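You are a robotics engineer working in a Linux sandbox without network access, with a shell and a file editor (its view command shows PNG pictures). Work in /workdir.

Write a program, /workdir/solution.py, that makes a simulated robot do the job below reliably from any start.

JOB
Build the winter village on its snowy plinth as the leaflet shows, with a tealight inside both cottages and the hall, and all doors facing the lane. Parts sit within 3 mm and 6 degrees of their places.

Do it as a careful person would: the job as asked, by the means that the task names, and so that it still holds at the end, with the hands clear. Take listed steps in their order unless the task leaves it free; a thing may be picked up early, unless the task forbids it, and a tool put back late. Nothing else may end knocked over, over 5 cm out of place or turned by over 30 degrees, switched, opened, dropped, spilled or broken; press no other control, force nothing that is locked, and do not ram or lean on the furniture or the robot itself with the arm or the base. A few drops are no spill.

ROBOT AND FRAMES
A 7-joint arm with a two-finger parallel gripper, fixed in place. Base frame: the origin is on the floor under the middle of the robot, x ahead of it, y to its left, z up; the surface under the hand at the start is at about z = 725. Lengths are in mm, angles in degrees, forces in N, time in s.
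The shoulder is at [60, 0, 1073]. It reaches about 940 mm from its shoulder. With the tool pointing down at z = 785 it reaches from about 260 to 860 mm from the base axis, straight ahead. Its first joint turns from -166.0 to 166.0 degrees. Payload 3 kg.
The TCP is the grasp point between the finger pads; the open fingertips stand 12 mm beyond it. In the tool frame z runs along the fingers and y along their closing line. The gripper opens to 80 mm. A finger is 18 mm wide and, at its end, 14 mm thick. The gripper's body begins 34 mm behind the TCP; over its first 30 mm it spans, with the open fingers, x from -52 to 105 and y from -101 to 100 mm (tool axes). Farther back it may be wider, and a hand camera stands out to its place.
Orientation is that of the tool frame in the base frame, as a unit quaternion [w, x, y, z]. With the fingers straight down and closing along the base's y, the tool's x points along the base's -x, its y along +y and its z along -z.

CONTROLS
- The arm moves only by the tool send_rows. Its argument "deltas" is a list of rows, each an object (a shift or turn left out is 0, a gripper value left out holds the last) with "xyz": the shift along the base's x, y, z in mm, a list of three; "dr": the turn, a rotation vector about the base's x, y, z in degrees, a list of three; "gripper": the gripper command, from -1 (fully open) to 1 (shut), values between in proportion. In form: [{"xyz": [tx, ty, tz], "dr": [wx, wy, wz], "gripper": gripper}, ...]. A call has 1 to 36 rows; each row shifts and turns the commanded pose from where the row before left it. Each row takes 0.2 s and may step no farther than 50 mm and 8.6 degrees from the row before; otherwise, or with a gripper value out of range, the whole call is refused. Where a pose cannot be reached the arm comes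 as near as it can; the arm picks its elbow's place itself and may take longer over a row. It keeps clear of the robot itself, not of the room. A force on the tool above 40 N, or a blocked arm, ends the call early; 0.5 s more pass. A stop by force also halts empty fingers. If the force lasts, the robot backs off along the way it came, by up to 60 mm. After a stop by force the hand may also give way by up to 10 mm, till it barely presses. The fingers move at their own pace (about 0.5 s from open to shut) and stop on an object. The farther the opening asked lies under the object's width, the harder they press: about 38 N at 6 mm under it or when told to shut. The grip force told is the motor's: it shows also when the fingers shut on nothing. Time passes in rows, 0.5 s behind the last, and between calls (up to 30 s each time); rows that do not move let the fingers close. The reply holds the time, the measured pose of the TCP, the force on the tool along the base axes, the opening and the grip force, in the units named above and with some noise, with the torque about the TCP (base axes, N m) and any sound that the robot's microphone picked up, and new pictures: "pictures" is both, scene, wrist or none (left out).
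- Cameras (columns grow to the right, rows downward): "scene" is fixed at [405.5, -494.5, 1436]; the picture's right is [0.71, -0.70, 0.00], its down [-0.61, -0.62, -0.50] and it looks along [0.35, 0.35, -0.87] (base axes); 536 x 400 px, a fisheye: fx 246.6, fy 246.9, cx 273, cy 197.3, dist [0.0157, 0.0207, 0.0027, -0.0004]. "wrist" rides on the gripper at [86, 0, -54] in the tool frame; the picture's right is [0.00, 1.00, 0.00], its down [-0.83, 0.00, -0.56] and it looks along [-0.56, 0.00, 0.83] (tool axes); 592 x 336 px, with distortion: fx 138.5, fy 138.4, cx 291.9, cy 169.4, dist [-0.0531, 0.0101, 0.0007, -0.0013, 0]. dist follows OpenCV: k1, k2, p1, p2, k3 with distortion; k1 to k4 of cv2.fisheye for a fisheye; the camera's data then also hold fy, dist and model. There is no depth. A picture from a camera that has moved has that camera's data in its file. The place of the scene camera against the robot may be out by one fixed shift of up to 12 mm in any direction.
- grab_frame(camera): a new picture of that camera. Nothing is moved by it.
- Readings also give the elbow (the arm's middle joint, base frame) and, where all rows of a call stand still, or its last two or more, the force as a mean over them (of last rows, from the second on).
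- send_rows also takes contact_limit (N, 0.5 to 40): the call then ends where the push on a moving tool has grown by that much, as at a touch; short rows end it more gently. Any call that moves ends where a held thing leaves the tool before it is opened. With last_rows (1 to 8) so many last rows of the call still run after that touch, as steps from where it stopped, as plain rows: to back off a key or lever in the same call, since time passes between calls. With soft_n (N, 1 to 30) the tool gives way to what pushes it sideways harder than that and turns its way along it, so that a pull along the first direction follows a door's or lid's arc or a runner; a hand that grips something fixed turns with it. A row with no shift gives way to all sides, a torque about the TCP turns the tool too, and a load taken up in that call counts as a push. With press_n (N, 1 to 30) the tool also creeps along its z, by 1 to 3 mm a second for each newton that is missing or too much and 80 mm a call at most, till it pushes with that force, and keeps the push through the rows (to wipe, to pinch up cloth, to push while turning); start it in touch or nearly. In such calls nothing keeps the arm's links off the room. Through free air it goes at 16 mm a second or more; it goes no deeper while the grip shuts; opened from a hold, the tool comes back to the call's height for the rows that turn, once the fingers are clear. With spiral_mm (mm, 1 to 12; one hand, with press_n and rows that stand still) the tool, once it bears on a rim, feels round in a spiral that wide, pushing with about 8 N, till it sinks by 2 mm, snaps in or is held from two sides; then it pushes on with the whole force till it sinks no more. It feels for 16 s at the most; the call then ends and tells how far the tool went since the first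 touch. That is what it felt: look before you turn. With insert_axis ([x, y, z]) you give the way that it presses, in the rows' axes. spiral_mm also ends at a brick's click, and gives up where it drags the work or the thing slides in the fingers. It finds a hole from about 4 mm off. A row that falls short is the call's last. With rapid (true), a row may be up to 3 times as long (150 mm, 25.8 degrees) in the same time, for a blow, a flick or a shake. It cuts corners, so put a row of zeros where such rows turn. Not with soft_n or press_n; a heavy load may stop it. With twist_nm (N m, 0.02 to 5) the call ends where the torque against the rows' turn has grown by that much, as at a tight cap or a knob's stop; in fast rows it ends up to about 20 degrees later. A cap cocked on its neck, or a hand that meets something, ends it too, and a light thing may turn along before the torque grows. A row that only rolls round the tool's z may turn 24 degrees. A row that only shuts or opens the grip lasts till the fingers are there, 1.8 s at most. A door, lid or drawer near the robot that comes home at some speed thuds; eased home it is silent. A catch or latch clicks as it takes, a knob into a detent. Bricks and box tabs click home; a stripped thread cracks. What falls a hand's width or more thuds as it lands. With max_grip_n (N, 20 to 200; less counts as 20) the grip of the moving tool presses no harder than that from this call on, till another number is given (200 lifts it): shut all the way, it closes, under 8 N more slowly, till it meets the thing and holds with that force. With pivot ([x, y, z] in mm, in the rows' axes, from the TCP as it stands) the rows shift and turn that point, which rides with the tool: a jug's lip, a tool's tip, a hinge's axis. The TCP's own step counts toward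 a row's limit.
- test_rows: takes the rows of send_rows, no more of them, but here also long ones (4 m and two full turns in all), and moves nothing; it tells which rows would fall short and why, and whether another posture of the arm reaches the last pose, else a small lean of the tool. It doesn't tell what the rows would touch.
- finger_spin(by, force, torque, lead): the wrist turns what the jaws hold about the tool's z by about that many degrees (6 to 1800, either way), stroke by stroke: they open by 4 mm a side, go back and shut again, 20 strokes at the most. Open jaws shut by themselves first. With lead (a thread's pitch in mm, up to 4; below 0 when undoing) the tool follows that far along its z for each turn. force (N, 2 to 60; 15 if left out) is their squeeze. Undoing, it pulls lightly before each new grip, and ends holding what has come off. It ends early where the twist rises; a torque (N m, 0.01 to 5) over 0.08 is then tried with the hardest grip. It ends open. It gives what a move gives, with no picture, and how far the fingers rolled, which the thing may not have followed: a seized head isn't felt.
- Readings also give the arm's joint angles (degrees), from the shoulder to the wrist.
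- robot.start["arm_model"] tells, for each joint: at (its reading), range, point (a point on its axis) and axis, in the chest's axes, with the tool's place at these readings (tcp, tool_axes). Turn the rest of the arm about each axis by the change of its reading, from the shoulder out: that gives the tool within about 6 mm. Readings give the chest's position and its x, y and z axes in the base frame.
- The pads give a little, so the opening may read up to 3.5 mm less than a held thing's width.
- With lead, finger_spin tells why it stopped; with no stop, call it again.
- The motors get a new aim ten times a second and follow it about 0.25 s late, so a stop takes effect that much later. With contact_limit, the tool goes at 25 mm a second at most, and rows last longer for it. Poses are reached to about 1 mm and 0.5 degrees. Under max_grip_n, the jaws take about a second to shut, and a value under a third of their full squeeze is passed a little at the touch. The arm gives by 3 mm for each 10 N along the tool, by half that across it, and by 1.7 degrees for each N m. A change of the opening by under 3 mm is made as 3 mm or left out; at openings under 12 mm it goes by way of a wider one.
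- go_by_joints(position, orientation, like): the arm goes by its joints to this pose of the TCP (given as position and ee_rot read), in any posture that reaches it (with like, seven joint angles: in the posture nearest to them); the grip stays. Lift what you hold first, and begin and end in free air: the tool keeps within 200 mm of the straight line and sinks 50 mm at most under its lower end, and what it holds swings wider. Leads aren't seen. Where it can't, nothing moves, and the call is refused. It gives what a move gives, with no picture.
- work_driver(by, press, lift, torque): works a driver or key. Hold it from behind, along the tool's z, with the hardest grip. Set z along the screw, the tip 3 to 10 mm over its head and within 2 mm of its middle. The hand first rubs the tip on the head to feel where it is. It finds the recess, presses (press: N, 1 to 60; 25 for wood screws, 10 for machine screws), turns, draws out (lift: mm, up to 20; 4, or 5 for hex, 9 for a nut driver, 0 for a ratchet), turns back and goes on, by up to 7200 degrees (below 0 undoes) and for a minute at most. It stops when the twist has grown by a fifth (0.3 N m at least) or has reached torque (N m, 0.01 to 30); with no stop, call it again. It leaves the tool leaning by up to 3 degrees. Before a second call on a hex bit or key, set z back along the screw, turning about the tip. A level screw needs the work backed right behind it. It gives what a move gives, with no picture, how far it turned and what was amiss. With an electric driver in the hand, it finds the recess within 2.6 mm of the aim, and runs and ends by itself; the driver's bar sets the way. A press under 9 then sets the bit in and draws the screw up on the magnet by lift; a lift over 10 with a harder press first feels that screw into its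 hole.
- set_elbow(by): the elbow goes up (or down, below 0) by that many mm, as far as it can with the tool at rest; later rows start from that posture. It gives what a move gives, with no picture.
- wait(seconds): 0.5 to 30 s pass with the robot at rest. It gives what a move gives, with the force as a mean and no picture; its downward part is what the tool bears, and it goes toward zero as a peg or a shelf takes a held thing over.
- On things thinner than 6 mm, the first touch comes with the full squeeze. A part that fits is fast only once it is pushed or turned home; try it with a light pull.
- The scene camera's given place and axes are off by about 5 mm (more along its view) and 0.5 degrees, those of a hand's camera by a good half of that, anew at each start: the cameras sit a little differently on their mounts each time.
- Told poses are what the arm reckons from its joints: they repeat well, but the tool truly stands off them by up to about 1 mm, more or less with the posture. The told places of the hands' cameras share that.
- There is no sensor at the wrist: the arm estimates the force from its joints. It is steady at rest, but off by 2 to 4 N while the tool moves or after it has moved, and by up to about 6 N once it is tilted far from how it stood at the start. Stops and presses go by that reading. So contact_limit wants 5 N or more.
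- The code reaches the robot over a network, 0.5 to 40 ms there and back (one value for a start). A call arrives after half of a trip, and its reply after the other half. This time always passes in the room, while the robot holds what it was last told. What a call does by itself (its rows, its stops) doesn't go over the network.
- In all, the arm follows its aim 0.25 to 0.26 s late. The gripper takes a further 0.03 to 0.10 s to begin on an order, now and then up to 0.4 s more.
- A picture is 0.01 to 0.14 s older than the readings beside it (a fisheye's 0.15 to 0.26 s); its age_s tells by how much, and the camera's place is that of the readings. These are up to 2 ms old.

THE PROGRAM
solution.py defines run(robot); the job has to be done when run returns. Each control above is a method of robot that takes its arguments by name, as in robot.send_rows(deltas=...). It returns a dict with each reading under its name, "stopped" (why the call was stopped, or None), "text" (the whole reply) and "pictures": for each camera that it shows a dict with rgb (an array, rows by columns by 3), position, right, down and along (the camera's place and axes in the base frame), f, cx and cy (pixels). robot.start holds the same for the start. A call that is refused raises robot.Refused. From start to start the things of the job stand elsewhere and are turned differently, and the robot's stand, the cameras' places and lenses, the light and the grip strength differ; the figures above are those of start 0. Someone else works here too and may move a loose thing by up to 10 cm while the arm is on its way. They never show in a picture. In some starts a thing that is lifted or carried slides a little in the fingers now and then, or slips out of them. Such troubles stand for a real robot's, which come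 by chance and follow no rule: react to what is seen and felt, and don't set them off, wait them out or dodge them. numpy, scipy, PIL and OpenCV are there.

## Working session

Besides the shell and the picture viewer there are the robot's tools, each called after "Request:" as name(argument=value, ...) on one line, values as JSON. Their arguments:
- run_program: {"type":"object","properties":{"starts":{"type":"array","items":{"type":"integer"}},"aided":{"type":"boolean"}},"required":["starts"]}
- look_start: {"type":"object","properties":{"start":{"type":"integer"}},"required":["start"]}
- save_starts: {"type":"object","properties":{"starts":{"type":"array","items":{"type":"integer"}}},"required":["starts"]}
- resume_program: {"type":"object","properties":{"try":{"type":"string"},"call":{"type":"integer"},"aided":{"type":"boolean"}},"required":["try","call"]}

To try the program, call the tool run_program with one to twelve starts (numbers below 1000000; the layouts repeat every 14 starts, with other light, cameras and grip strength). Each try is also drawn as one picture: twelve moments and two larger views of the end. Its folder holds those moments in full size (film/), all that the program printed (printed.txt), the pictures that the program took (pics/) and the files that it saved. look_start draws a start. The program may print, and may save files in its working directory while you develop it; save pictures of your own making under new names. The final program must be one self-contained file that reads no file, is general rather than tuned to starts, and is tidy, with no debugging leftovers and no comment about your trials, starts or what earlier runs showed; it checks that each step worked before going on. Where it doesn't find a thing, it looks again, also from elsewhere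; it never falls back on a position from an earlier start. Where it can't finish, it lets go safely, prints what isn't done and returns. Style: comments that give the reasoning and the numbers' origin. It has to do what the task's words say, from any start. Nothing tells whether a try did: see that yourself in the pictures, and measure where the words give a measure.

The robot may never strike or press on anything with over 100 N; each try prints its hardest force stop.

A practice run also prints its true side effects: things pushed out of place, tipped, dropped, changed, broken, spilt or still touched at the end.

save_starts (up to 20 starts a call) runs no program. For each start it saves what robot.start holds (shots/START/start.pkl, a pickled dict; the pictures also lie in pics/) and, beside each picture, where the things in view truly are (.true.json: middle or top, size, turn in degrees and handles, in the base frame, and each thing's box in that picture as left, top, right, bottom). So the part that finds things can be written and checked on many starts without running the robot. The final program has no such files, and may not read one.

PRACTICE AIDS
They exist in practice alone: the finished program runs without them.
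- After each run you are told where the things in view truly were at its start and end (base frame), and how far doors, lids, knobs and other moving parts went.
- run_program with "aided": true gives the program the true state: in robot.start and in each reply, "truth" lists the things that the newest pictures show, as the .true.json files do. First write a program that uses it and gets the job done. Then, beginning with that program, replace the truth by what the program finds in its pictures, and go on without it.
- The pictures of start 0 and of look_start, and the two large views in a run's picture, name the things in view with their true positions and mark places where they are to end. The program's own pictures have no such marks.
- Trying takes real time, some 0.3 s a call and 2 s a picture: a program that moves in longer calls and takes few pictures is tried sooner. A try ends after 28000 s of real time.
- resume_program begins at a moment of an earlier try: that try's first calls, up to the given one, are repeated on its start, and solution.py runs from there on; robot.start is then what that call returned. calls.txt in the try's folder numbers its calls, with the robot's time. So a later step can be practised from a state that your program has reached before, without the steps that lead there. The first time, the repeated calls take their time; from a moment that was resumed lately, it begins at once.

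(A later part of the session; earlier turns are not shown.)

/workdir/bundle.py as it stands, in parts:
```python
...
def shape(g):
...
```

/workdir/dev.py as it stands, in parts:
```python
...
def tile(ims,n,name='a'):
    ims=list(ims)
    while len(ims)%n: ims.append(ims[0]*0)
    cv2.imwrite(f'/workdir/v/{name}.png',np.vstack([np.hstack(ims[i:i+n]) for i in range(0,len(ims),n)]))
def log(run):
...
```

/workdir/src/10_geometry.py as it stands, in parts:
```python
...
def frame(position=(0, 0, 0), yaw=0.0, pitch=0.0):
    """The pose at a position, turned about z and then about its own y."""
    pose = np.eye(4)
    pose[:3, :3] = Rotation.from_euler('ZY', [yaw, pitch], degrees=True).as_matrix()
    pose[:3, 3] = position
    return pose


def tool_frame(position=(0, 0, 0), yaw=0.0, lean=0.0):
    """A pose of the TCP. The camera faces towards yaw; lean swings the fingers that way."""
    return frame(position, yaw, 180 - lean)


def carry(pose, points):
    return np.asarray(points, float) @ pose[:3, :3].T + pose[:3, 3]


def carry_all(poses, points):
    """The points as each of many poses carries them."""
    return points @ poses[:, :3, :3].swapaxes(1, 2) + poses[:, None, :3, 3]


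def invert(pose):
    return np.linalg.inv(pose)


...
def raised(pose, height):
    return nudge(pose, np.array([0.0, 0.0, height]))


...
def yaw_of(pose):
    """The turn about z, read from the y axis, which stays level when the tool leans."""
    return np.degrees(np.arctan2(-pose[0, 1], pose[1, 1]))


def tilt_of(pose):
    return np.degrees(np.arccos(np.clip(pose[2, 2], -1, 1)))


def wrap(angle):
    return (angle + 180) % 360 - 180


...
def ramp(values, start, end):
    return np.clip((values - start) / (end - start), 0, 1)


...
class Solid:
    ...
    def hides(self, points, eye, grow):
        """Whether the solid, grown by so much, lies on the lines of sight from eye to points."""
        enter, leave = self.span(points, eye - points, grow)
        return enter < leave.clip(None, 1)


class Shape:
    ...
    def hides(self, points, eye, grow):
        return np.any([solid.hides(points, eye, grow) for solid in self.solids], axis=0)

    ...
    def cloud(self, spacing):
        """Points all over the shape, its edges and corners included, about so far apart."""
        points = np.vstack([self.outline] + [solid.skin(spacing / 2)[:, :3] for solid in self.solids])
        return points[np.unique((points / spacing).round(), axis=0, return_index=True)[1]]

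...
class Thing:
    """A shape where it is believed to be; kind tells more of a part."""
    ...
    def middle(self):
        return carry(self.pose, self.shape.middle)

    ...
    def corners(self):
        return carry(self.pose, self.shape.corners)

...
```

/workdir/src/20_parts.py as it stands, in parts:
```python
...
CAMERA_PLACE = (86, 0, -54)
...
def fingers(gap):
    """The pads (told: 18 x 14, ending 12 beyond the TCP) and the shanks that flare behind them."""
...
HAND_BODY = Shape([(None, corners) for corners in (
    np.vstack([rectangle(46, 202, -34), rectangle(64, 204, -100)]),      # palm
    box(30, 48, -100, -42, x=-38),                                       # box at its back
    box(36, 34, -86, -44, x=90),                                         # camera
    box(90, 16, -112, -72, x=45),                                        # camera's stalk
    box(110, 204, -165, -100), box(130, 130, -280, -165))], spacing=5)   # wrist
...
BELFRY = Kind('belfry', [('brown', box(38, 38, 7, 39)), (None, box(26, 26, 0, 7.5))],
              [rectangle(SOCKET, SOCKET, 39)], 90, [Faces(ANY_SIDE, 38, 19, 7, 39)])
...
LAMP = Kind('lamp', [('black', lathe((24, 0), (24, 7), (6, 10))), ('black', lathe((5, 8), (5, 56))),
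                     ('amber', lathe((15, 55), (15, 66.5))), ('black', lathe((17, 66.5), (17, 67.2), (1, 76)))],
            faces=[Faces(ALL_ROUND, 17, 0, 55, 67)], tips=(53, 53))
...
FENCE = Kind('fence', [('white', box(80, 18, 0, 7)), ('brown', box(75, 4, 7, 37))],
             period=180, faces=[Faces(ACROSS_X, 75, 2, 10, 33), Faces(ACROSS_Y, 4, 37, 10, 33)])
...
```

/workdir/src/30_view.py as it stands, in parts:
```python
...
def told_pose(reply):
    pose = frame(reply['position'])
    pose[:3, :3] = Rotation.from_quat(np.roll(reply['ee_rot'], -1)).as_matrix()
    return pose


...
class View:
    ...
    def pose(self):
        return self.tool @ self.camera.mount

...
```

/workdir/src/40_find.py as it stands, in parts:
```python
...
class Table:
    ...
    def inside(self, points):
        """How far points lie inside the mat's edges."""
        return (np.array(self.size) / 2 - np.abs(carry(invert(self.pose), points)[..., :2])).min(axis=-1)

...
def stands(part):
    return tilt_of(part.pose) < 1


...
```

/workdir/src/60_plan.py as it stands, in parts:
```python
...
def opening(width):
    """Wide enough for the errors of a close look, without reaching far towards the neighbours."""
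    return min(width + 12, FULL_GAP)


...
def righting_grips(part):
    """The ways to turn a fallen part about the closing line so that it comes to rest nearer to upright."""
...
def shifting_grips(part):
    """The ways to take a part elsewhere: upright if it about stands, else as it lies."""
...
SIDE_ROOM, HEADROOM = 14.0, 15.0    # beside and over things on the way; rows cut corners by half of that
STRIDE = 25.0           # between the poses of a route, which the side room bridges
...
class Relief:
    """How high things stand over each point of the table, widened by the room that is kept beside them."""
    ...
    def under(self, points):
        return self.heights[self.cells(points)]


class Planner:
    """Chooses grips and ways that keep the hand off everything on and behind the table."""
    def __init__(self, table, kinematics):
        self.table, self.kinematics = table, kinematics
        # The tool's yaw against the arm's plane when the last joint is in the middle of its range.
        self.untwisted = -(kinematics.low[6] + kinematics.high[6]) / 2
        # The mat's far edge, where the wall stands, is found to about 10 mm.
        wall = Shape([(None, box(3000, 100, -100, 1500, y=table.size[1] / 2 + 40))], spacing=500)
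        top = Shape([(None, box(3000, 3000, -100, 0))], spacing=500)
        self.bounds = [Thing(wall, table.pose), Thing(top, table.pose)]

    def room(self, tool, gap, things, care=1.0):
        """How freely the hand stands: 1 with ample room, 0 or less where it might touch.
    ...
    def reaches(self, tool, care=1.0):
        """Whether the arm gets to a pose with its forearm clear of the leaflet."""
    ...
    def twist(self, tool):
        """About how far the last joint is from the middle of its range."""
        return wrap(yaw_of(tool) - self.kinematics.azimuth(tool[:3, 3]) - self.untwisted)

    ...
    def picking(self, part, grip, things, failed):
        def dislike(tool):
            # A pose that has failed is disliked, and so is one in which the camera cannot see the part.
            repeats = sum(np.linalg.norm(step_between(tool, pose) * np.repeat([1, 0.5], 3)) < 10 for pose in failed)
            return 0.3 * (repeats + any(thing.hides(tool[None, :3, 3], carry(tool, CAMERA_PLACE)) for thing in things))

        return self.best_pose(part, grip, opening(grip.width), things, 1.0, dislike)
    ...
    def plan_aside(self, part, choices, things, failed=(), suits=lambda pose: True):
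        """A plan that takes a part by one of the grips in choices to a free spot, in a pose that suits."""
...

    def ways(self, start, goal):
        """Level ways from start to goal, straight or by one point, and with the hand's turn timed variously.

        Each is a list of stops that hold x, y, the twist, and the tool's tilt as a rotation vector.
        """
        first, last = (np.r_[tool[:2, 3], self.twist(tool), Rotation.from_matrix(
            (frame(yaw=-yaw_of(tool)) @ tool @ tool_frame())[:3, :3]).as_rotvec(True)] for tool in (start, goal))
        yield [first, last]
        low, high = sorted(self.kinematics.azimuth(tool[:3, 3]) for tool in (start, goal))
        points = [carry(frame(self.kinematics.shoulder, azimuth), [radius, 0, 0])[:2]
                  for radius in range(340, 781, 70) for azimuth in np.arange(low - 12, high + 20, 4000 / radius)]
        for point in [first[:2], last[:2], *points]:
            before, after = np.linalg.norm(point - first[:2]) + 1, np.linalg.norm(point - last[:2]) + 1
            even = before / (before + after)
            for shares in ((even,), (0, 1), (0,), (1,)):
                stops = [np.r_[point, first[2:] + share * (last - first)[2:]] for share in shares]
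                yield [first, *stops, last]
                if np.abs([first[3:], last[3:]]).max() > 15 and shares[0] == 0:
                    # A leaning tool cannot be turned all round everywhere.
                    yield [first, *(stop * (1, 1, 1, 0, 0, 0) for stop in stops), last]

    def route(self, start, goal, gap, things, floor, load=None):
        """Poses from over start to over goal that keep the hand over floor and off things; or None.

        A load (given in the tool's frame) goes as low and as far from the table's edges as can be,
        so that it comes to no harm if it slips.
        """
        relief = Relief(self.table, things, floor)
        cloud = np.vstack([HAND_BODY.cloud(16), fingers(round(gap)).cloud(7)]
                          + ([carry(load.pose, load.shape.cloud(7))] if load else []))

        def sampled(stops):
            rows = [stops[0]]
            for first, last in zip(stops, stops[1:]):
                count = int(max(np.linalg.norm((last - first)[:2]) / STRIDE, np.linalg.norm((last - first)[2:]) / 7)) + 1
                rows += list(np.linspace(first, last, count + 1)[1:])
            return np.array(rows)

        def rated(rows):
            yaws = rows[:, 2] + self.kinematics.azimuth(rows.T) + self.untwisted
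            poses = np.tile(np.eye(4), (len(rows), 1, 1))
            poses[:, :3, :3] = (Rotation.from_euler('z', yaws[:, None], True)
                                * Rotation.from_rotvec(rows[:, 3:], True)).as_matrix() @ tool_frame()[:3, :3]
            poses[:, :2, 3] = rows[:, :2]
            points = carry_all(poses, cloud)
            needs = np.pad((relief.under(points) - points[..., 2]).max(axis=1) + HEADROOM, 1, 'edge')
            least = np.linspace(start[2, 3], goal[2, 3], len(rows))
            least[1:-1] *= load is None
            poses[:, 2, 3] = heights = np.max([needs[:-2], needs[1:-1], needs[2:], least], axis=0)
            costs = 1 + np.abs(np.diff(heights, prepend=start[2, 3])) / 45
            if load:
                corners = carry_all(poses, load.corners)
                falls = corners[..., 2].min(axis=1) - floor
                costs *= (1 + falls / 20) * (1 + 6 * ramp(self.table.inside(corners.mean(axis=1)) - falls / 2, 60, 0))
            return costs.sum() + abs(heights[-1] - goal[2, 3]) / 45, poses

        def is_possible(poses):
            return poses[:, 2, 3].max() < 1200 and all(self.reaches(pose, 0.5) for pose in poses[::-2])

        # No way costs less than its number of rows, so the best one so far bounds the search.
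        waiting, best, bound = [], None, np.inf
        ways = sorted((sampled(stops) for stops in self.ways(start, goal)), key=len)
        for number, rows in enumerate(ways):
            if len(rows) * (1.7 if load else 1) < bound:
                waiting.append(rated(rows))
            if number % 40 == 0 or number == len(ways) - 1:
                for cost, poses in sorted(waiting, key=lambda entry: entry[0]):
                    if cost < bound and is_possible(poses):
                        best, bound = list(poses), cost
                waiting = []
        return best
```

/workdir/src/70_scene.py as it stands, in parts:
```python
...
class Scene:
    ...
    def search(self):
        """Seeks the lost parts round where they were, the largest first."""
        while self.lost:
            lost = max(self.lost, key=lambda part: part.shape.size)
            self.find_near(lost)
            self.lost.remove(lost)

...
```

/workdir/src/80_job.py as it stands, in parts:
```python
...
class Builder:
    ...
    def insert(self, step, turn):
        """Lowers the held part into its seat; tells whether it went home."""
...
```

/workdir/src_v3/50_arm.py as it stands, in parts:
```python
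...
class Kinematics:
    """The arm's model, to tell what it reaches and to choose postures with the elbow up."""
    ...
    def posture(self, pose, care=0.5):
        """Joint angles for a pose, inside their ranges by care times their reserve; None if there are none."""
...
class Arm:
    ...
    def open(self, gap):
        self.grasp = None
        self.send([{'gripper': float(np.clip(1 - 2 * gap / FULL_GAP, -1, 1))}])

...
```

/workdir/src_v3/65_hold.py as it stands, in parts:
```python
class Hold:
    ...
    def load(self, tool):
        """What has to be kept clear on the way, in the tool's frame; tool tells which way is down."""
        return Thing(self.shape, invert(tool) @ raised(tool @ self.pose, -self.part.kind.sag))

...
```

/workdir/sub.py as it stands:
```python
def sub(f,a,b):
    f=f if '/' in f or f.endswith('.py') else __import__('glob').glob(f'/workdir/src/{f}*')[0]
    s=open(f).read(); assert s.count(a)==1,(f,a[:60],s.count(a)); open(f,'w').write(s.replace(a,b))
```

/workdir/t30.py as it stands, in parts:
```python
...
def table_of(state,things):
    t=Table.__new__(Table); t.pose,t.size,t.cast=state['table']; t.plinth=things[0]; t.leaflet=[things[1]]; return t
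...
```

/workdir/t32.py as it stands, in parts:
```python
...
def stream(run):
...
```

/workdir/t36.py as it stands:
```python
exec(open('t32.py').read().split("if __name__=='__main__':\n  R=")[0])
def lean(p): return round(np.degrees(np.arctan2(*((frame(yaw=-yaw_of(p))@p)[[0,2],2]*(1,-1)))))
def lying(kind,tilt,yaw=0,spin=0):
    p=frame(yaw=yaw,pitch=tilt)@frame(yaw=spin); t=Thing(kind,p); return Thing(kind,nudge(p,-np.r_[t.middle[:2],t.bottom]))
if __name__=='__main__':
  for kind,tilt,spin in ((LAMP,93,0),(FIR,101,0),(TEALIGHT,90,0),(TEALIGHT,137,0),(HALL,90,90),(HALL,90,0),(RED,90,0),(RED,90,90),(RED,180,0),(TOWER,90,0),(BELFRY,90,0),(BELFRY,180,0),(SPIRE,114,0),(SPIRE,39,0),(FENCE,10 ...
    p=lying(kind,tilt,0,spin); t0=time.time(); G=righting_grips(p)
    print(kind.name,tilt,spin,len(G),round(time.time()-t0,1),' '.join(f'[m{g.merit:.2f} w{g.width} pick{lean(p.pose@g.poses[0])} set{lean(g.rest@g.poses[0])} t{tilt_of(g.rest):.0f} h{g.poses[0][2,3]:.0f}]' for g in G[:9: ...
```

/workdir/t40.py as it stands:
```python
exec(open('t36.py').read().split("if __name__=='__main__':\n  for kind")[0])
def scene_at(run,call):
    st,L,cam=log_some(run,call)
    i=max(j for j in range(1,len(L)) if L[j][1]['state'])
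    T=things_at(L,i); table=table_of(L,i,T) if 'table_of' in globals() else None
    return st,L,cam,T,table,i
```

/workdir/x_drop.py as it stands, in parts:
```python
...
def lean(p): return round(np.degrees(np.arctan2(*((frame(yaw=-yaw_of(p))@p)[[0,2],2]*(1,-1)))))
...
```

View /workdir/v/a.png

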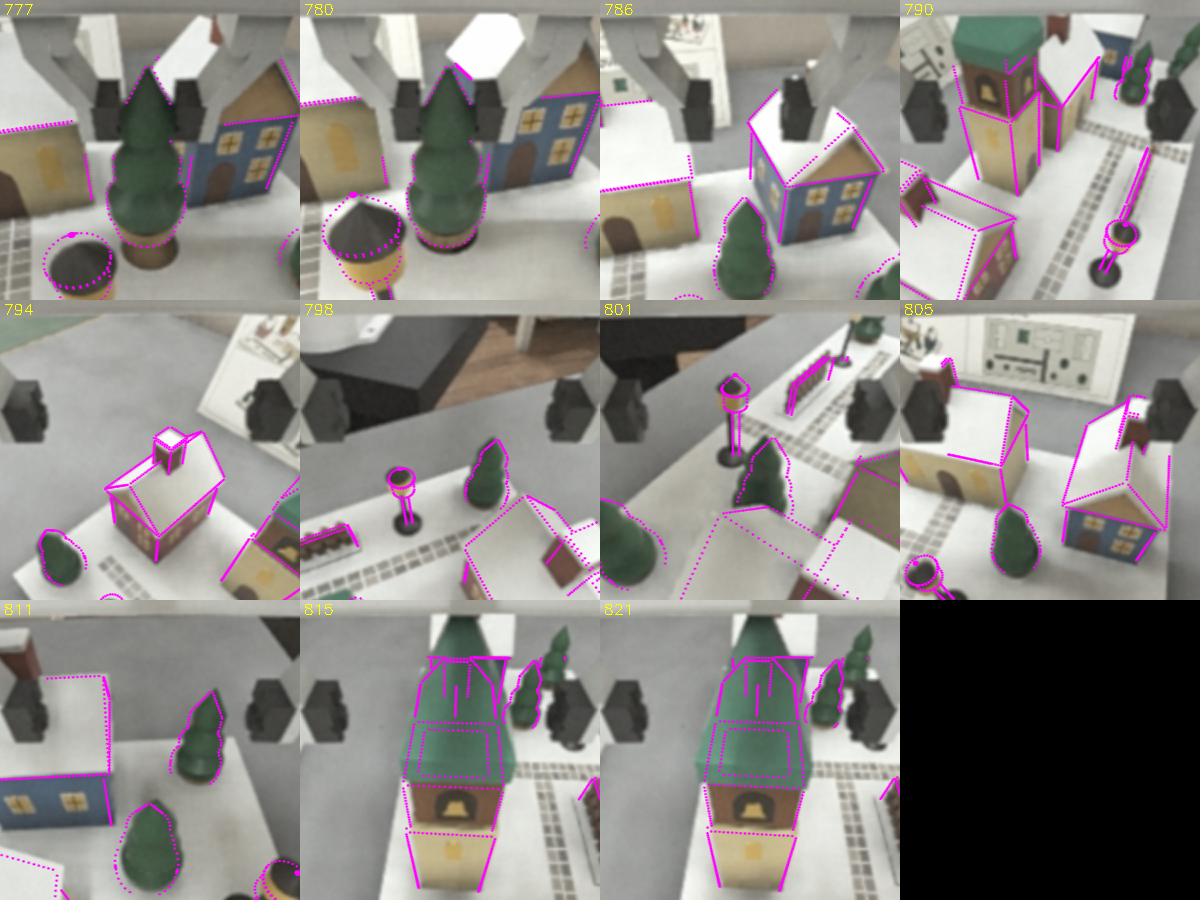

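```bash
cd /workdir && grep -B2 -A1 "since the first touch" runs/025_start35/debug.txt runs/025_start31/debug.txt runs/025_start36/debug.txt | cut -c14-330 | grep -v "^$" | head -24; python - <<'E'
import sys; sys.argv=['x']
exec(open('/workdir/t40.py').read())
last=None
for i,(n,k,r),cam in stream('025_start35'):
    for t in r.get('truth',[]):
        if t['name']=='snowy plinth':
            c=(tuple(t['centre']),t['yaw'])
            if c!=last: print(i,c); last=c
E
python t27.py 025_start35 194 205 t | cut -c1-150
```

```text
t35/debug.txt- placed red cottage call 182 t 314.4 off [-0.8 -0.6 -0. ] err [-1.  -0.2  0.1] yaw 0.1 tilt 0/0
t35/debug.txt- pick hall call 192 t 330.2 merit 0.83 lean -12 h 46 gap 57.5 of 58 err [ 0.9  0.2 -0.5] yaw 0.6 tilt 0/0
t35/debug.txt:   [ 202 send_rows t 362.5  ['the tool went since the first touch: [-1.4, -4.8, -0.5]'] [541.9, 266.7, 785.4] [5.4, 9.7, 8.6] 57.5 ]
t35/debug.txt- placed hall call 205 t 366.6 off [-0.1 -0.6  0. ] err [0.9 3.6 0.1] yaw 0.6 tilt 0/0
t35/debug.txt-  FOUND fir [545.3 166.7 778.1] call 761 t 1273.0 err [0.3 0.7 1.1] yaw 0.0 tilt 0/0
t35/debug.txt- pick fir call 772 t 1296.0 merit 0.13 lean 12 h 61 gap 19.5 of 20 err [1.4 1.3 2. ] yaw 0.0 tilt 0/0
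t35/debug.txt:   [ 783 send_rows t 1324.0  ['the tool went since the first touch: [-1.2, 0.1, -2.3]'] [546.7, 168.5, 799.3] [-1.4, -2.3, 8.2] 19.8 ]
t35/debug.txt- placed middle fir call 786 t 1327.6 off [0.1 0.5 0. ] err [1.8 3.9 1.1] yaw 0.0 tilt 0/0
t31/debug.txt- placed hall's tealight call 99 t 159.9 off [ 0.2 -0.2  0. ] err [-0.2 -0.2  0.5] yaw 0.0 tilt 0/0
t31/debug.txt- pick tealight call 109 t 174.1 merit 0.12 lean -12 h 25 gap 36.3 of 38 err [ 0.2  1.1 -0.4] yaw 0.0 tilt 0/0
t31/debug.txt:   [ 119 send_rows t 192.7 stopped in row 3: it sank and bears again, or is held from two sides;  ['the tool went since the first touch: [-0.4, -1.4, 0.3]'] [358.7, 7.1, 758.8] [-0.5, -0.6, 7.0] 36.3 ]
t31/debug.txt- placed blue cottage's tealight call 122 t 195.8 off [-0.2 -0.4 -0. ] err [-0.5  1.   0.5] yaw 0.0 tilt 0/0
t36/debug.txt- placed hall's roof call 553 t 879.5 off [ 0.5  0.7 -0. ] err [-0.5 -0.   0.3] yaw -0.4 tilt 0/0
t36/debug.txt- pick tower call 570 t 901.6 merit 0.88 lean 0 h 76 gap 41.7 of 42 err [ 0.7 -1.1 -0.8] yaw 0.4 tilt 0/0
t36/debug.txt:   [ 580 send_rows t 918.9 stopped in row 3: it sank and bears again, or is held from two sides;  ['the tool went since the first touch: [1.0, -0.9, -6.8]'] [417.1, 328.4, 815.4] [0.1, 1.1, -1.2] 41.7 ]
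t36/debug.txt- placed tower call 583 t 922.1 off [-0.3  0.1 -0. ] err [-0.2  0.4 -0.2] yaw 0.2 tilt 0/0
1 ((484.0, 259.0, 736.0), -44.0)
202 ((483.0, 256.0, 736.0), -45.0)
194 send 13   337.5 [543.4, 270.9, 832.3] 136 [0.2, -2.2, 0.2] 57.5 36.2 
195 send 1   338.3 [543.5, 271.1, 832.3] 136 [-0.3, -2.6, 0.7] 57.5 35.8 
196 send 1 PIC  339.0 [543.5, 271.1, 832.3] 136 [-0.3, -2.7, 0.7] 57.5 35.7 
197 send 1   340.2 [543.9, 271.2, 825.6] 136 [0.8, -3.2, 1.4] 57.5 36.0 
198 send 1  6.0 341.9 [543.3, 271.3, 796.6] 136 [0.8, -2.8, 1.6] 57.5 36.2 
199 send 1 PIC  342.6 [543.2, 271.2, 796.3] 136 [0.9, -2.8, 1.6] 57.5 35.8 
200 send 1   343.8 [543.3, 271.2, 796.4] 136 [0.9, -2.8, 1.6] 57.5 36.2 
201 send 6  6.0 345.2 [543.5, 271.6, 791.0] 136 [-0.7, -3.0, 2.3] 57.5 36.2 stopped in row 5: the force on the tool changed by as much a
202 send 3   362.5 [541.9, 266.7, 785.4] 137 [5.4, 9.7, 8.6] 57.5 36.2 
203 send 1   363.9 [541.9, 266.9, 785.3] 137 [0.7, -1.9, 2.0] 63.5 0.0 
204 send 7   365.8 [539.6, 259.9, 906.3] 138 [-0.5, -1.7, 1.2] 63.5 0.0 
205 send 1 PIC  366.6 [539.6, 259.9, 906.4] 138 [-0.5, -1.5, 1.3] 63.5 0.0 
```

View /workdir/v/a.png

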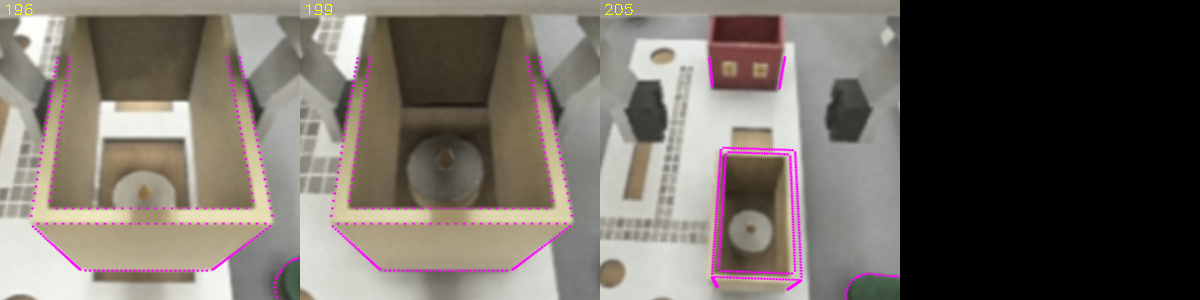

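```bash
cd /workdir && python - <<'E'
import sys; sys.argv=['x']
exec(open('/workdir/t40.py').read())
keep={}
for i,(n,k,r),cam in stream('025_start36'):
    if k['state']: s=k['state']
    if 660<=i<=667 or 1005<=i<=1011 or 1414<=i<=1420:
        T=[Thing(KINDS[n_],p) for n_,p in s['things']]; tb=table_of(s,T); p=np.array(r['position'])
        print(i,n[:4],len(k.get('deltas',[])),'plinth frame',carry(invert(T[0].pose),p).round(),'inside',tb.inside(p).round(),r['finger_gap'])
    if i>1420: break
print('plinth corners inside',tb.inside(T[0].corners[::2]).round())
E
```

```text
660 send 3 plinth frame [310.  57.  24.] inside 261.0 80.0
661 send 1 plinth frame [310.  57.  24.] inside 261.0 80.0
662 send 1 plinth frame [310.  57.  25.] inside 261.0 80.0
663 send 1 plinth frame [311.  58.  25.] inside 260.0 75.5
664 send 1 plinth frame [311.  58.  25.] inside 260.0 75.5
665 send 16 plinth frame [ 318. -106.   44.] inside 107.0 75.5
666 send 8 plinth frame [141. -84.  61.] inside 114.0 75.5
667 send 1 plinth frame [ 53. -73.  60.] inside 117.0 0.0
1005 send 1 plinth frame [ 398. -182.   65.] inside 38.0 14.5
1006 send 1 plinth frame [ 398. -182.   65.] inside 38.0 14.5
1007 send 11 plinth frame [280. -59. 192.] inside 150.0 14.5
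1008 send 9 plinth frame [ 56. -62. 193.] inside 129.0 14.5
1009 go_b 0 plinth frame [ 56. -61. 192.] inside 129.0 14.5
1010 go_b 0 plinth frame [ 56. -61. 192.] inside 129.0 14.5
1011 send 1 plinth frame [-44. -63. 192.] inside 119.0 0.0
1414 send 1 plinth frame [413.   6.  62.] inside 154.0 19.3
1415 send 1 plinth frame [413.   6.  62.] inside 154.0 19.3
1416 send 12 plinth frame [218. -12. 188.] inside 192.0 19.3
1417 go_b 0 plinth frame [218. -12. 188.] inside 192.0 19.3
1418 go_b 0 plinth frame [219. -13. 187.] inside 192.0 19.3
1419 send 10 plinth frame [-25. -33. 187.] inside 150.0 19.3
1420 send 1 plinth frame [-119.  -49.  188.] inside 126.0 0.0
plinth corners inside [ 66. 266. 105. 304.]
```

```bash
cd /workdir && cat >> t40.py <<'E'
def world(run,call,after=True):
    """things as known at the first picture at/after call"""
    st=pickle.load(open(glob.glob(f'/workdir/runs/{run}')[0]+'/log.pkl','rb'))
    for i,(n,k,r),cam in stream(run):
        if i>=call and k['state']:
            s=k['state']; T=[Thing(KINDS[n_],p) for n_,p in s['things']]; tb=table_of(s,T)
            return T,Planner(tb,Kinematics(st)),[Thing(KINDS[n_],p) for n_,p in s['lost']]
def show(g,part): return f'[m{g.merit:.2f} w{g.width} pick{lean(part.pose@g.poses[0])} set{lean(g.rest@g.poses[0])} t{tilt_of(g.rest):.0f} z{(part.pose@g.poses[0])[2,3]-725:.0f}]'
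E
python - <<'E'
import sys; sys.argv=['x']
exec(open('/workdir/t40.py').read())
for run,call,kind in (('025_start30',388,BELFRY),('025_start31',525,FENCE),('025_start31',783,LAMP),('025_start36',1660,LAMP)):
    T,P,lost=world(run,call)
    part=[t for t in T+lost if t.kind is kind and not stands(t)][0]
    print(run,kind.name,'mid',part.middle,'plinth',carry(invert(T[0].pose),part.middle).round(),'tilt',round(tilt_of(part.pose)),'bottom',round(part.bottom-T[0].pose[2,3],1),'axis in plinth',(invert(T[0].pose)@part.pose)[:3,2],'r',np.linalg.norm(part.middle[:2]-P.kinematics.shoulder[:2]).round())
    O=[t for t in T if t is not part]
    for name,G in (('right',righting_grips(part)),('shift',shifting_grips(part))):
        out=[]
        for g in G:
            tool=part.pose@g.poses[0]
            out.append(show(g,part)+('R' if P.reaches(tool) else '-')+('F' if P.room(tool,opening(g.width),T[:2])>0 else '-')+('O' if P.room(tool,opening(g.width),O)>0 else '-'))
        print(' ',name,len(G),' '.join(out[::max(1,len(out)//6)][:7]))
E
```

```text
025_start30 belfry mid [375.13 253.36 743.3 ] plinth [345. -28.  18.] tilt 90 bottom -0.8 axis in plinth [-0.55 -0.83  0.  ] r 404.0
  right 24 [m0.98 w38 pick45 set-45 t0 z18]R-- [m0.90 w38 pick35 set-48 t7 z20]R-- [m0.80 w38 pick-45 set28 t16 z20]RFO [m0.39 w38 pick0 set-48 t42 z18]RFO [m0.34 w38 pick-24 set29 t37 z20]RFO [m0.27 w38 pick12 set-48 t30 z18]RFO
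  shift 54 [m0.97 w38 pick0 set0 t90 z18]RFO [m0.87 w38 pick12 set12 t90 z18]RFO [m0.77 w38 pick24 set24 t90 z18]RFO [m0.76 w38 pick24 set24 t90 z18]RFO [m0.68 w38 pick35 set35 t90 z20]R-- [m0.60 w38 pick-45 set-45 t90 z18]RF-
025_start31 fence mid [ 351.39 -544.08  732.55] plinth [-384.   22.    7.] tilt 108 bottom -1.0 axis in plinth [-0.93 -0.21 -0.31] r 617.0
  right 0 
  shift 16 [m0.08 w75 pick0 set0 t108 z14]R-- [m-0.05 w75 pick0 set0 t108 z14]R-- [m-0.05 w75 pick12 set12 t108 z16]R-- [m-0.14 w75 pick0 set0 t108 z16]RFO [m-0.21 w75 pick12 set12 t108 z16]R-- [m-0.21 w75 pick-12 set-12 t108 z18]RFO [m-0.27 w75 pick24 set24 t108 z17]R--
025_start31 lamp mid [466.35 -13.06 753.58] plinth [152. -68.  28.] tilt 86 bottom 13.6 axis in plinth [-0.98 -0.19  0.07] r 407.0
  right 12 [m0.40 w17 pick-45 set41 t0 z31]R-- [m0.38 w17 pick35 set-48 t3 z31]R-- [m0.37 w17 pick-45 set41 t0 z31]R-- [m0.36 w17 pick45 set-41 t0 z33]R-- [m0.34 w17 pick35 set-48 t3 z33]R-- [m0.31 w17 pick35 set-48 t3 z33]R--
  shift 52 [m0.41 w17 pick0 set0 t86 z29]R-- [m0.31 w17 pick-12 set-12 t86 z31]R-- [m0.25 w17 pick-12 set-12 t86 z33]R-- [m0.17 w17 pick-24 set-24 t86 z33]R-- [m0.11 w17 pick35 set35 t86 z31]R-- [m0.03 w17 pick45 set45 t86 z31]R-- [m-0.01 w17 pick-45 set-45 t86 z33]R--
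025_start36 lamp mid [338.76 273.45 753.  ] plinth [-87. -42.  28.] tilt 88 bottom 14.6 axis in plinth [0.84 0.54 0.04] r 390.0
  right 12 [m0.37 w17 pick-45 set43 t0 z32]R-- [m0.37 w17 pick-45 set43 t0 z32]R-- [m0.33 w17 pick35 set-48 t5 z32]R-- [m0.31 w17 pick45 set-43 t0 z32]R-- [m0.30 w17 pick-35 set45 t8 z32]R-- [m0.28 w17 pick-35 set45 t8 z32]R--
  shift 52 [m0.41 w17 pick0 set0 t88 z30]R-- [m0.30 w17 pick12 set12 t88 z30]R-- [m0.24 w17 pick12 set12 t88 z34]R-- [m0.13 w17 pick-24 set-24 t88 z32]--- [m0.08 w17 pick-35 set-35 t88 z32]R-- [m0.04 w17 pick35 set35 t88 z34]--- [m-0.06 w17 pick45 set45 t88 z32]R--
```

```bash
cd /workdir && python - <<'E'
import sys; sys.argv=['x']
exec(open('/workdir/t40.py').read())
T,P,lost=world('025_start30',388)
part=[t for t in T if t.kind is BELFRY][0]; O=[t for t in T if t is not part]
plan=P.plan_aside(part,righting_grips(part),T)
a=part.pose@plan.grip; b=plan.turn@plan.grip; K=P.kinematics
print(K.low,K.high)
for t in (a,b): print(t[:3,3],'lean',lean(t),'twist',P.twist(t),K.posture(t),[P.reaches(raised(t,h),.5) for h in (0,20,40,65,100,130,160)])
r=P.route(a,raised(b,20),38,O,725,Thing(BELFRY,invert(plan.grip))); print(r and len(r))
for l in (-60,-45,-30,30,45,60):
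    print(l,' '.join(''.join('#' if P.kinematics.posture(tool_frame([r+60,0,770],tw+P.untwisted,l),1) is not None else '.' for tw in range(-180,181,15)) for r in (340,420,500,580,660)))
E
```

```text
[-164.  -99. -164.    6. -164.  -33. -209.] [164.  99. 164. 174. 164. 179. 119.]
[377.37 252.25 743.31] lean 24 twist 70.06202208188392 [  30.07   26.04    4.48  141.07   37.82   31.26 -154.78] [True, True, True, True, True, True, True]
[375.11 252.22 749.74] lean -48 twist 69.86550470758598 [117.26  52.39 -58.37 148.68 -54.22   6.41 -29.31] [True, False, True, True, True, True, True]
None
-60 .##################...... .##################...... .##################...... ..######...######.#...... .#####.......######......
-45 .#################....... .#################....... .#################....... ..###############.#...... .######.....#######......
-30 .#################....... .#################....... ###################....## .#######################. .######################..
30 #..##........############ #....#.......############ #.....#.....############# ......##################. .....###################.
45 #...##.......############ #...##.......############ #....#.......############ ......#.....#.##########. ......#.....#######......
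60 #...###.....############# #...###.....############# #....##.....############# ......#.....#.######...#. ......#.....######.......
```

```bash
cd /workdir && cat > t43.py <<'E'
exec(open('t40.py').read())
# replays the last carry of each placed part offline and reports the route's heights
def carries(run):
    st=pickle.load(open(glob.glob(f'/workdir/runs/{run}')[0]+'/log.pkl','rb')); prev=None
    for i,(n,k,r),cam in stream(run):
        s=k['state']
        if not s: continue
        if s['hold'] and prev and not prev[0]['hold']:
            T=[Thing(KINDS[a],p) for a,p in s['things']]
            yield i,T,Planner(table_of(s,T),Kinematics(st)),told_pose(prev[1]),told_pose(r),Thing(KINDS[s['hold'][0]],s['hold'][1]),r['finger_gap']
        prev=(s,r)
if __name__=='__main__':
  R=collections.defaultdict(list); tt=0
  for run in A2[1:]:
    for i,T,P,a,b,load,gap in carries(run):
        if tilt_of(a@load.pose)>3: continue
        level=T[0].pose[2,3]; load=Thing(load.shape,invert(b)@raised(b@load.pose,-load.kind.sag)); name=[k for k,v in KINDS.items() if v.shape is load.shape][0]
        t0=time.process_time(); r=P.route(a,b,gap,T,level,load); tt+=time.process_time()-t0
        if r is None: R[name].append('none'); continue
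        z=np.array([Thing(load.shape,p@load.pose).bottom-level for p in r]); ins=np.array([P.table.inside(p[:3,3]) for p in r])
        R[name].append(f'{len(r)}:{z.mean():.0f}/{z.max():.0f}')
  for k,v in R.items(): print(k,' '.join(v))
  print('cpu',tt)
E
python t43.py 024_start32 024_start38 025_start35 025_start36 025_start30
```

```text
tealight 17:37/37 22:32/37 31:37/37 19:26/37 16:34/37 21:37/86 18:26/37 11:37/37 12:40/54 17:26/37 22:29/37 20:25/39 15:34/38 18:31/42 16:35/38
red cottage 23:44/61 30:38/61 14:42/54 20:44/61 25:47/61 9:47/72 9:44/61 8:43/61
hall 5:21/47 20:39/61 3:58/77 18:43/61 26:44/61 20:49/92 21:55/62
blue cottage 16:35/54 23:61/92 2:26/36 31:45/103 23:65/92 29:45/92 19:38/61
short roof 23:71/92 14:49/92 20:59/92 18:38/92 25:44/92 15:53/92 28:45/92 7:82/92 8:66/92 8:66/92 19:44/92 40:38/92
long roof 19:72/123 25:54/97 29:68/137 19:48/92 12:66/92 10:56/92 19:71/137 19:71/137 29:48/92
tower 10:37/37 4:22/44 34:34/37 29:41/79 20:24/37 20:52/92 22:35/37 7:42/74 7:31/37 33:38/78
belfry 20:63/118 23:60/118 15:64/119 28:40/118 20:50/118 23:44/118 12:118/144 23:64/118
spire 24:53/151 11:113/150 16:95/150 21:57/151 13:69/150 13:69/150
fence 28:45/91 13:119/152 8:22/25 36:44/73 15:33/37 10:45/60 3:38/39
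lamp 28:26/67 27:19/37 8:16/20 15:25/37 11:91/128 19:86/128 21:21/37 22:22/37 11:38/45 19:21/45
fir 22:51/106 14:42/93 13:23/37 32:43/106 15:34/83 8:29/37 14:21/37 7:66/102 25:27/37 2:93/94 16:22/37 13:36/82 33:18/37
cpu 76.32366599200003
```

```bash
cd /workdir && python - <<'E'
from sub import sub
s=open('src/60_plan.py').read()
a=s.index('    def ways(self, start, goal):')
s=s[:a]+'''    def route(self, start, goal, gap, things, floor, load=None):
        """Poses from over start to over goal that keep the hand over floor and off things; or None."""
        return Router(self, start, goal, gap, Relief(self.table, things, floor), load).best_route()


class Router:
    """Seeks the cheapest way between two poses of the tool.

    A way is a list of stops that hold x, y, the twist, and the tool's tilt as a rotation vector; the
    heights follow from the relief. A load (given in the tool's frame) goes as low and as far from
    the table's edges as can be, so that neither it nor anything else comes to harm if it slips.
    """

    def __init__(self, planner, start, goal, gap, relief, load):
        self.planner, self.kinematics, self.relief, self.load = planner, planner.kinematics, relief, load
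        self.heights = start[2, 3], goal[2, 3]
        self.first, self.last = (np.r_[tool[:2, 3], planner.twist(tool), Rotation.from_matrix(
            (frame(yaw=-yaw_of(tool)) @ tool @ tool_frame())[:3, :3]).as_rotvec(True)] for tool in (start, goal))
        self.cloud = np.vstack([HAND_BODY.cloud(16), fingers(round(gap)).cloud(7)]
                               + ([carry(load.pose, load.shape.cloud(7))] if load else []))

    def ways(self):
        """Straight or by one point, and with the hand's turn timed variously."""
        first, last = self.first, self.last
        yield [first, last]
        low, high = sorted(self.kinematics.azimuth(stop) for stop in (first, last))
        points = [carry(frame(self.kinematics.shoulder, azimuth), [radius, 0, 0])[:2]
                  for radius in range(340, 781, 70) for azimuth in np.arange(low - 12, high + 20, 4000 / radius)]
        for point in [first[:2], last[:2], *points]:
            before, after = np.linalg.norm(point - first[:2]) + 1, np.linalg.norm(point - last[:2]) + 1
            for shares in ((before / (before + after),), (0, 1), (0,), (1,)):
                stops = [np.r_[point, first[2:] + share * (last - first)[2:]] for share in shares]
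                yield [first, *stops, last]
                if np.abs([first[3:], last[3:]]).max() > 15 and shares[0] == 0:
                    # A leaning tool cannot be turned all round everywhere.
                    yield [first, *(stop * (1, 1, 1, 0, 0, 0) for stop in stops), last]

    @staticmethod
    def strides(stops):
        """How many rows each leg of a way takes."""
        legs = np.diff(stops, axis=0)
        return np.maximum(np.linalg.norm(legs[:, :2], axis=1) / STRIDE, np.linalg.norm(legs[:, 2:], axis=1) / 7)

    def rated(self, stops):
        """The cost of a way, and its poses."""
        legs = [np.linspace(first, last, int(count) + 2)[1:]
                for first, last, count in zip(stops, stops[1:], self.strides(stops))]
        rows = np.vstack([stops[0], *legs])
        yaws = rows[:, 2] + self.kinematics.azimuth(rows.T) + self.planner.untwisted
        poses = np.tile(np.eye(4), (len(rows), 1, 1))
        poses[:, :3, :3] = (Rotation.from_euler('z', yaws[:, None], True)
                            * Rotation.from_rotvec(rows[:, 3:], True)).as_matrix() @ tool_frame()[:3, :3]
        poses[:, :2, 3] = rows[:, :2]
        points = carry_all(poses, self.cloud)
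        needs = np.pad((self.relief.under(points) - points[..., 2]).max(axis=1) + HEADROOM, 1, 'edge')
        least = np.linspace(*self.heights, len(rows))
        least[1:-1] *= self.load is None
        poses[:, 2, 3] = heights = np.max([needs[:-2], needs[1:-1], needs[2:], least], axis=0)
        costs = 1 + np.abs(np.diff(heights, prepend=self.heights[0])) / 45
        if self.load:
            corners = carry_all(poses, self.load.corners)
            falls = corners[..., 2].min(axis=1) - self.planner.table.pose[2, 3]
            margins = self.planner.table.inside(corners.mean(axis=1)) - falls / 2
            costs *= (1 + falls / 20) * (1 + 6 * ramp(margins, 60, 0))
        return costs.sum() + abs(heights[-1] - self.heights[1]) / 45, poses

    def is_possible(self, poses):
        return poses[:, 2, 3].max() < 1200 and all(self.planner.reaches(pose, 0.5) for pose in poses[::-2])

    def variations(self, stops, cost):
        """Ever cheaper ways that come of bending one by chance, each with its cost and poses."""
        stops = np.insert(stops, [1, len(stops) - 1], [np.mean(stops[:2], axis=0), np.mean(stops[-2:], axis=0)], axis=0)
        for size in np.geomspace(60, 15, 400):
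            trial, which = stops.copy(), self.planner.chance.integers(1, len(stops) - 1)
            trial[which:min(which + self.planner.chance.integers(1, 4), len(stops) - 1), :3] += self.planner.chance.normal(0, size, 3)
            radii = np.linalg.norm(trial[1:-1, :2] - self.kinematics.shoulder[:2], axis=1)
            if np.abs(trial[1:-1, 2]).max() < 150 and 320 < radii.min() and radii.max() < 790:
                lower, poses = self.rated(trial)
                if lower < cost:
                    stops, cost = trial, lower
                    yield cost, poses

    def best_route(self):
        waiting, best, route, bound = [], None, None, np.inf
        ways = sorted(self.ways(), key=lambda stops: self.strides(stops).sum())
        for number, stops in enumerate(ways):
            # No way costs less than its number of rows, so the best one so far bounds the search.
            if self.strides(stops).sum() * (1.7 if self.load else 1) < bound:
                waiting.append((*self.rated(stops), stops))
            if number % 40 == 0 or number == len(ways) - 1:
                for cost, poses, way in sorted(waiting, key=lambda entry: entry[0]):
                    if cost < bound and self.is_possible(poses):
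                        best, route, bound = way, poses, cost
                waiting = []
        if best and self.load:
            better = [poses for _, poses in self.variations(best, bound)]
            route = next((poses for poses in better[::-2] if self.is_possible(poses)), route)
        return best and list(route)
'''
open('src/60_plan.py','w').write(s)
sub('60','''        self.table, self.kinematics = table, kinematics
''','''        self.table, self.kinematics = table, kinematics
        self.chance = np.random.default_rng(0)
        self.whim = 0.0         # how much chance has a say in the choice of a grip, so that no failure repeats itself
''')
sub('60','''            return 0.3 * (repeats + any(thing.hides(tool[None, :3, 3], carry(tool, CAMERA_PLACE)) for thing in things))
''','''            hidden = any(thing.hides(tool[None, :3, 3], carry(tool, CAMERA_PLACE)) for thing in things)
            return 0.3 * (repeats + hidden) + self.chance.uniform(0, self.whim)
''')
E
python t43.py 024_start32 024_start38 025_start35 025_start36 025_start30
```

```text
tealight 17:37/37 22:30/37 31:37/37 19:26/37 16:34/37 21:37/86 18:22/37 11:37/37 12:40/54 17:23/37 22:22/37 20:24/39 15:33/38 18:31/42 16:35/38
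red cottage 21:43/61 31:37/61 13:35/52 21:41/61 25:47/61 9:47/72 9:44/61 8:43/61
hall 5:21/47 20:39/61 3:58/77 18:42/61 26:44/61 19:41/61 21:55/62
blue cottage 17:22/47 24:40/62 2:26/36 29:37/61 27:43/61 31:25/61 19:38/61
short roof 24:51/92 14:44/92 21:50/92 15:42/92 25:44/92 15:49/92 27:42/92 7:82/92 8:66/92 8:66/92 17:47/92 38:35/92
long roof 20:51/92 23:45/92 29:44/92 20:35/92 12:49/92 10:56/92 20:48/92 20:47/92 28:48/92
tower 10:37/37 4:22/44 34:26/37 26:42/79 21:22/37 19:51/92 21:35/37 7:42/74 7:31/37 33:38/78
belfry 21:46/118 23:53/118 15:59/119 26:38/118 19:52/118 23:43/118 12:118/144 24:45/118
spire 23:49/151 11:113/150 15:92/150 22:42/151 13:69/150 13:69/150
fence 29:32/37 13:114/152 8:21/25 35:34/43 15:33/37 11:37/53 3:38/39
lamp 29:19/37 27:18/37 8:16/20 15:25/37 11:91/128 19:86/128 21:21/37 22:22/37 11:38/45 19:21/45
fir 23:27/38 15:36/83 13:23/37 32:24/37 13:37/83 8:29/37 14:21/37 8:51/93 21:23/37 2:93/94 16:21/37 12:37/82 30:19/37
cpu 182.7512836780001
```

```bash
cd /workdir && python - <<'E'
import sys; sys.argv=['x']
exec(open('/workdir/t43.py').read().split("if __name__")[0])
for run in ('024_start38','025_start36','025_start35'):
    for i,T,P,a,b,load,gap in carries(run):
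        if load.kind in (FENCE,LAMP):
            level=T[0].pose[2,3]; r=P.route(a,b,gap,T,level,load)
            z=np.array([Thing(load.shape,p@load.pose).bottom-level for p in r])
            if z.mean()>70:
                print(run,i,load.kind.name,'lean',lean(a))
                for p,h in list(zip(r,z))[::2]: print('  ',carry(invert(T[0].pose),p[:3,3]).round(),'yaw',round(wrap(yaw_of(p)-yaw_of(T[0].pose))),'tw',round(P.twist(p)),'in',round(P.table.inside(p[:3,3])),round(h))
E
```

```text
024_start38 618 fence lean -12
   [ 12. 183.  80.] yaw 92 tw -42 in 262 54
   [ 27. 141.  86.] yaw 91 tw -42 in 303 60
   [ 34.  95. 170.] yaw 91 tw -41 in 332 144
   [ 34.  45. 178.] yaw 94 tw -38 in 283 152
   [ 21.   3. 178.] yaw 93 tw -40 in 239 152
   [ -4. -33. 134.] yaw 90 tw -46 in 201 108
   [-36. -63. 124.] yaw 90 tw -50 in 169 98
024_start38 696 lamp lean 0
   [134. 175. 100.] yaw 85 tw -39 in 260 35
   [122. 126. 159.] yaw 95 tw -30 in 309 94
   [110.  78. 193.] yaw 105 tw -20 in 322 128
   [ 98.  29. 193.] yaw 114 tw -10 in 272 128
   [ 86. -19. 174.] yaw 125 tw -1 in 223 108
   [ 74. -68. 111.] yaw 135 tw 9 in 174 45
025_start35 454 lamp lean 0
   [191. 184. 100.] yaw 104 tw -6 in 281 35
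   [165. 144. 102.] yaw 99 tw -11 in 321 37
   [139. 105. 173.] yaw 94 tw -17 in 330 108
   [113.  66. 193.] yaw 89 tw -23 in 291 128
   [ 86.  27. 193.] yaw 84 tw -29 in 252 128
   [ 60. -12. 181.] yaw 79 tw -35 in 213 115
   [ 24. -37. 134.] yaw 76 tw -41 in 188 69
   [-24. -46. 132.] yaw 75 tw -47 in 179 67
   [-71. -55. 132.] yaw 75 tw -53 in 170 67
   [-118.  -64.  132.] yaw 75 tw -59 in 161 67
```

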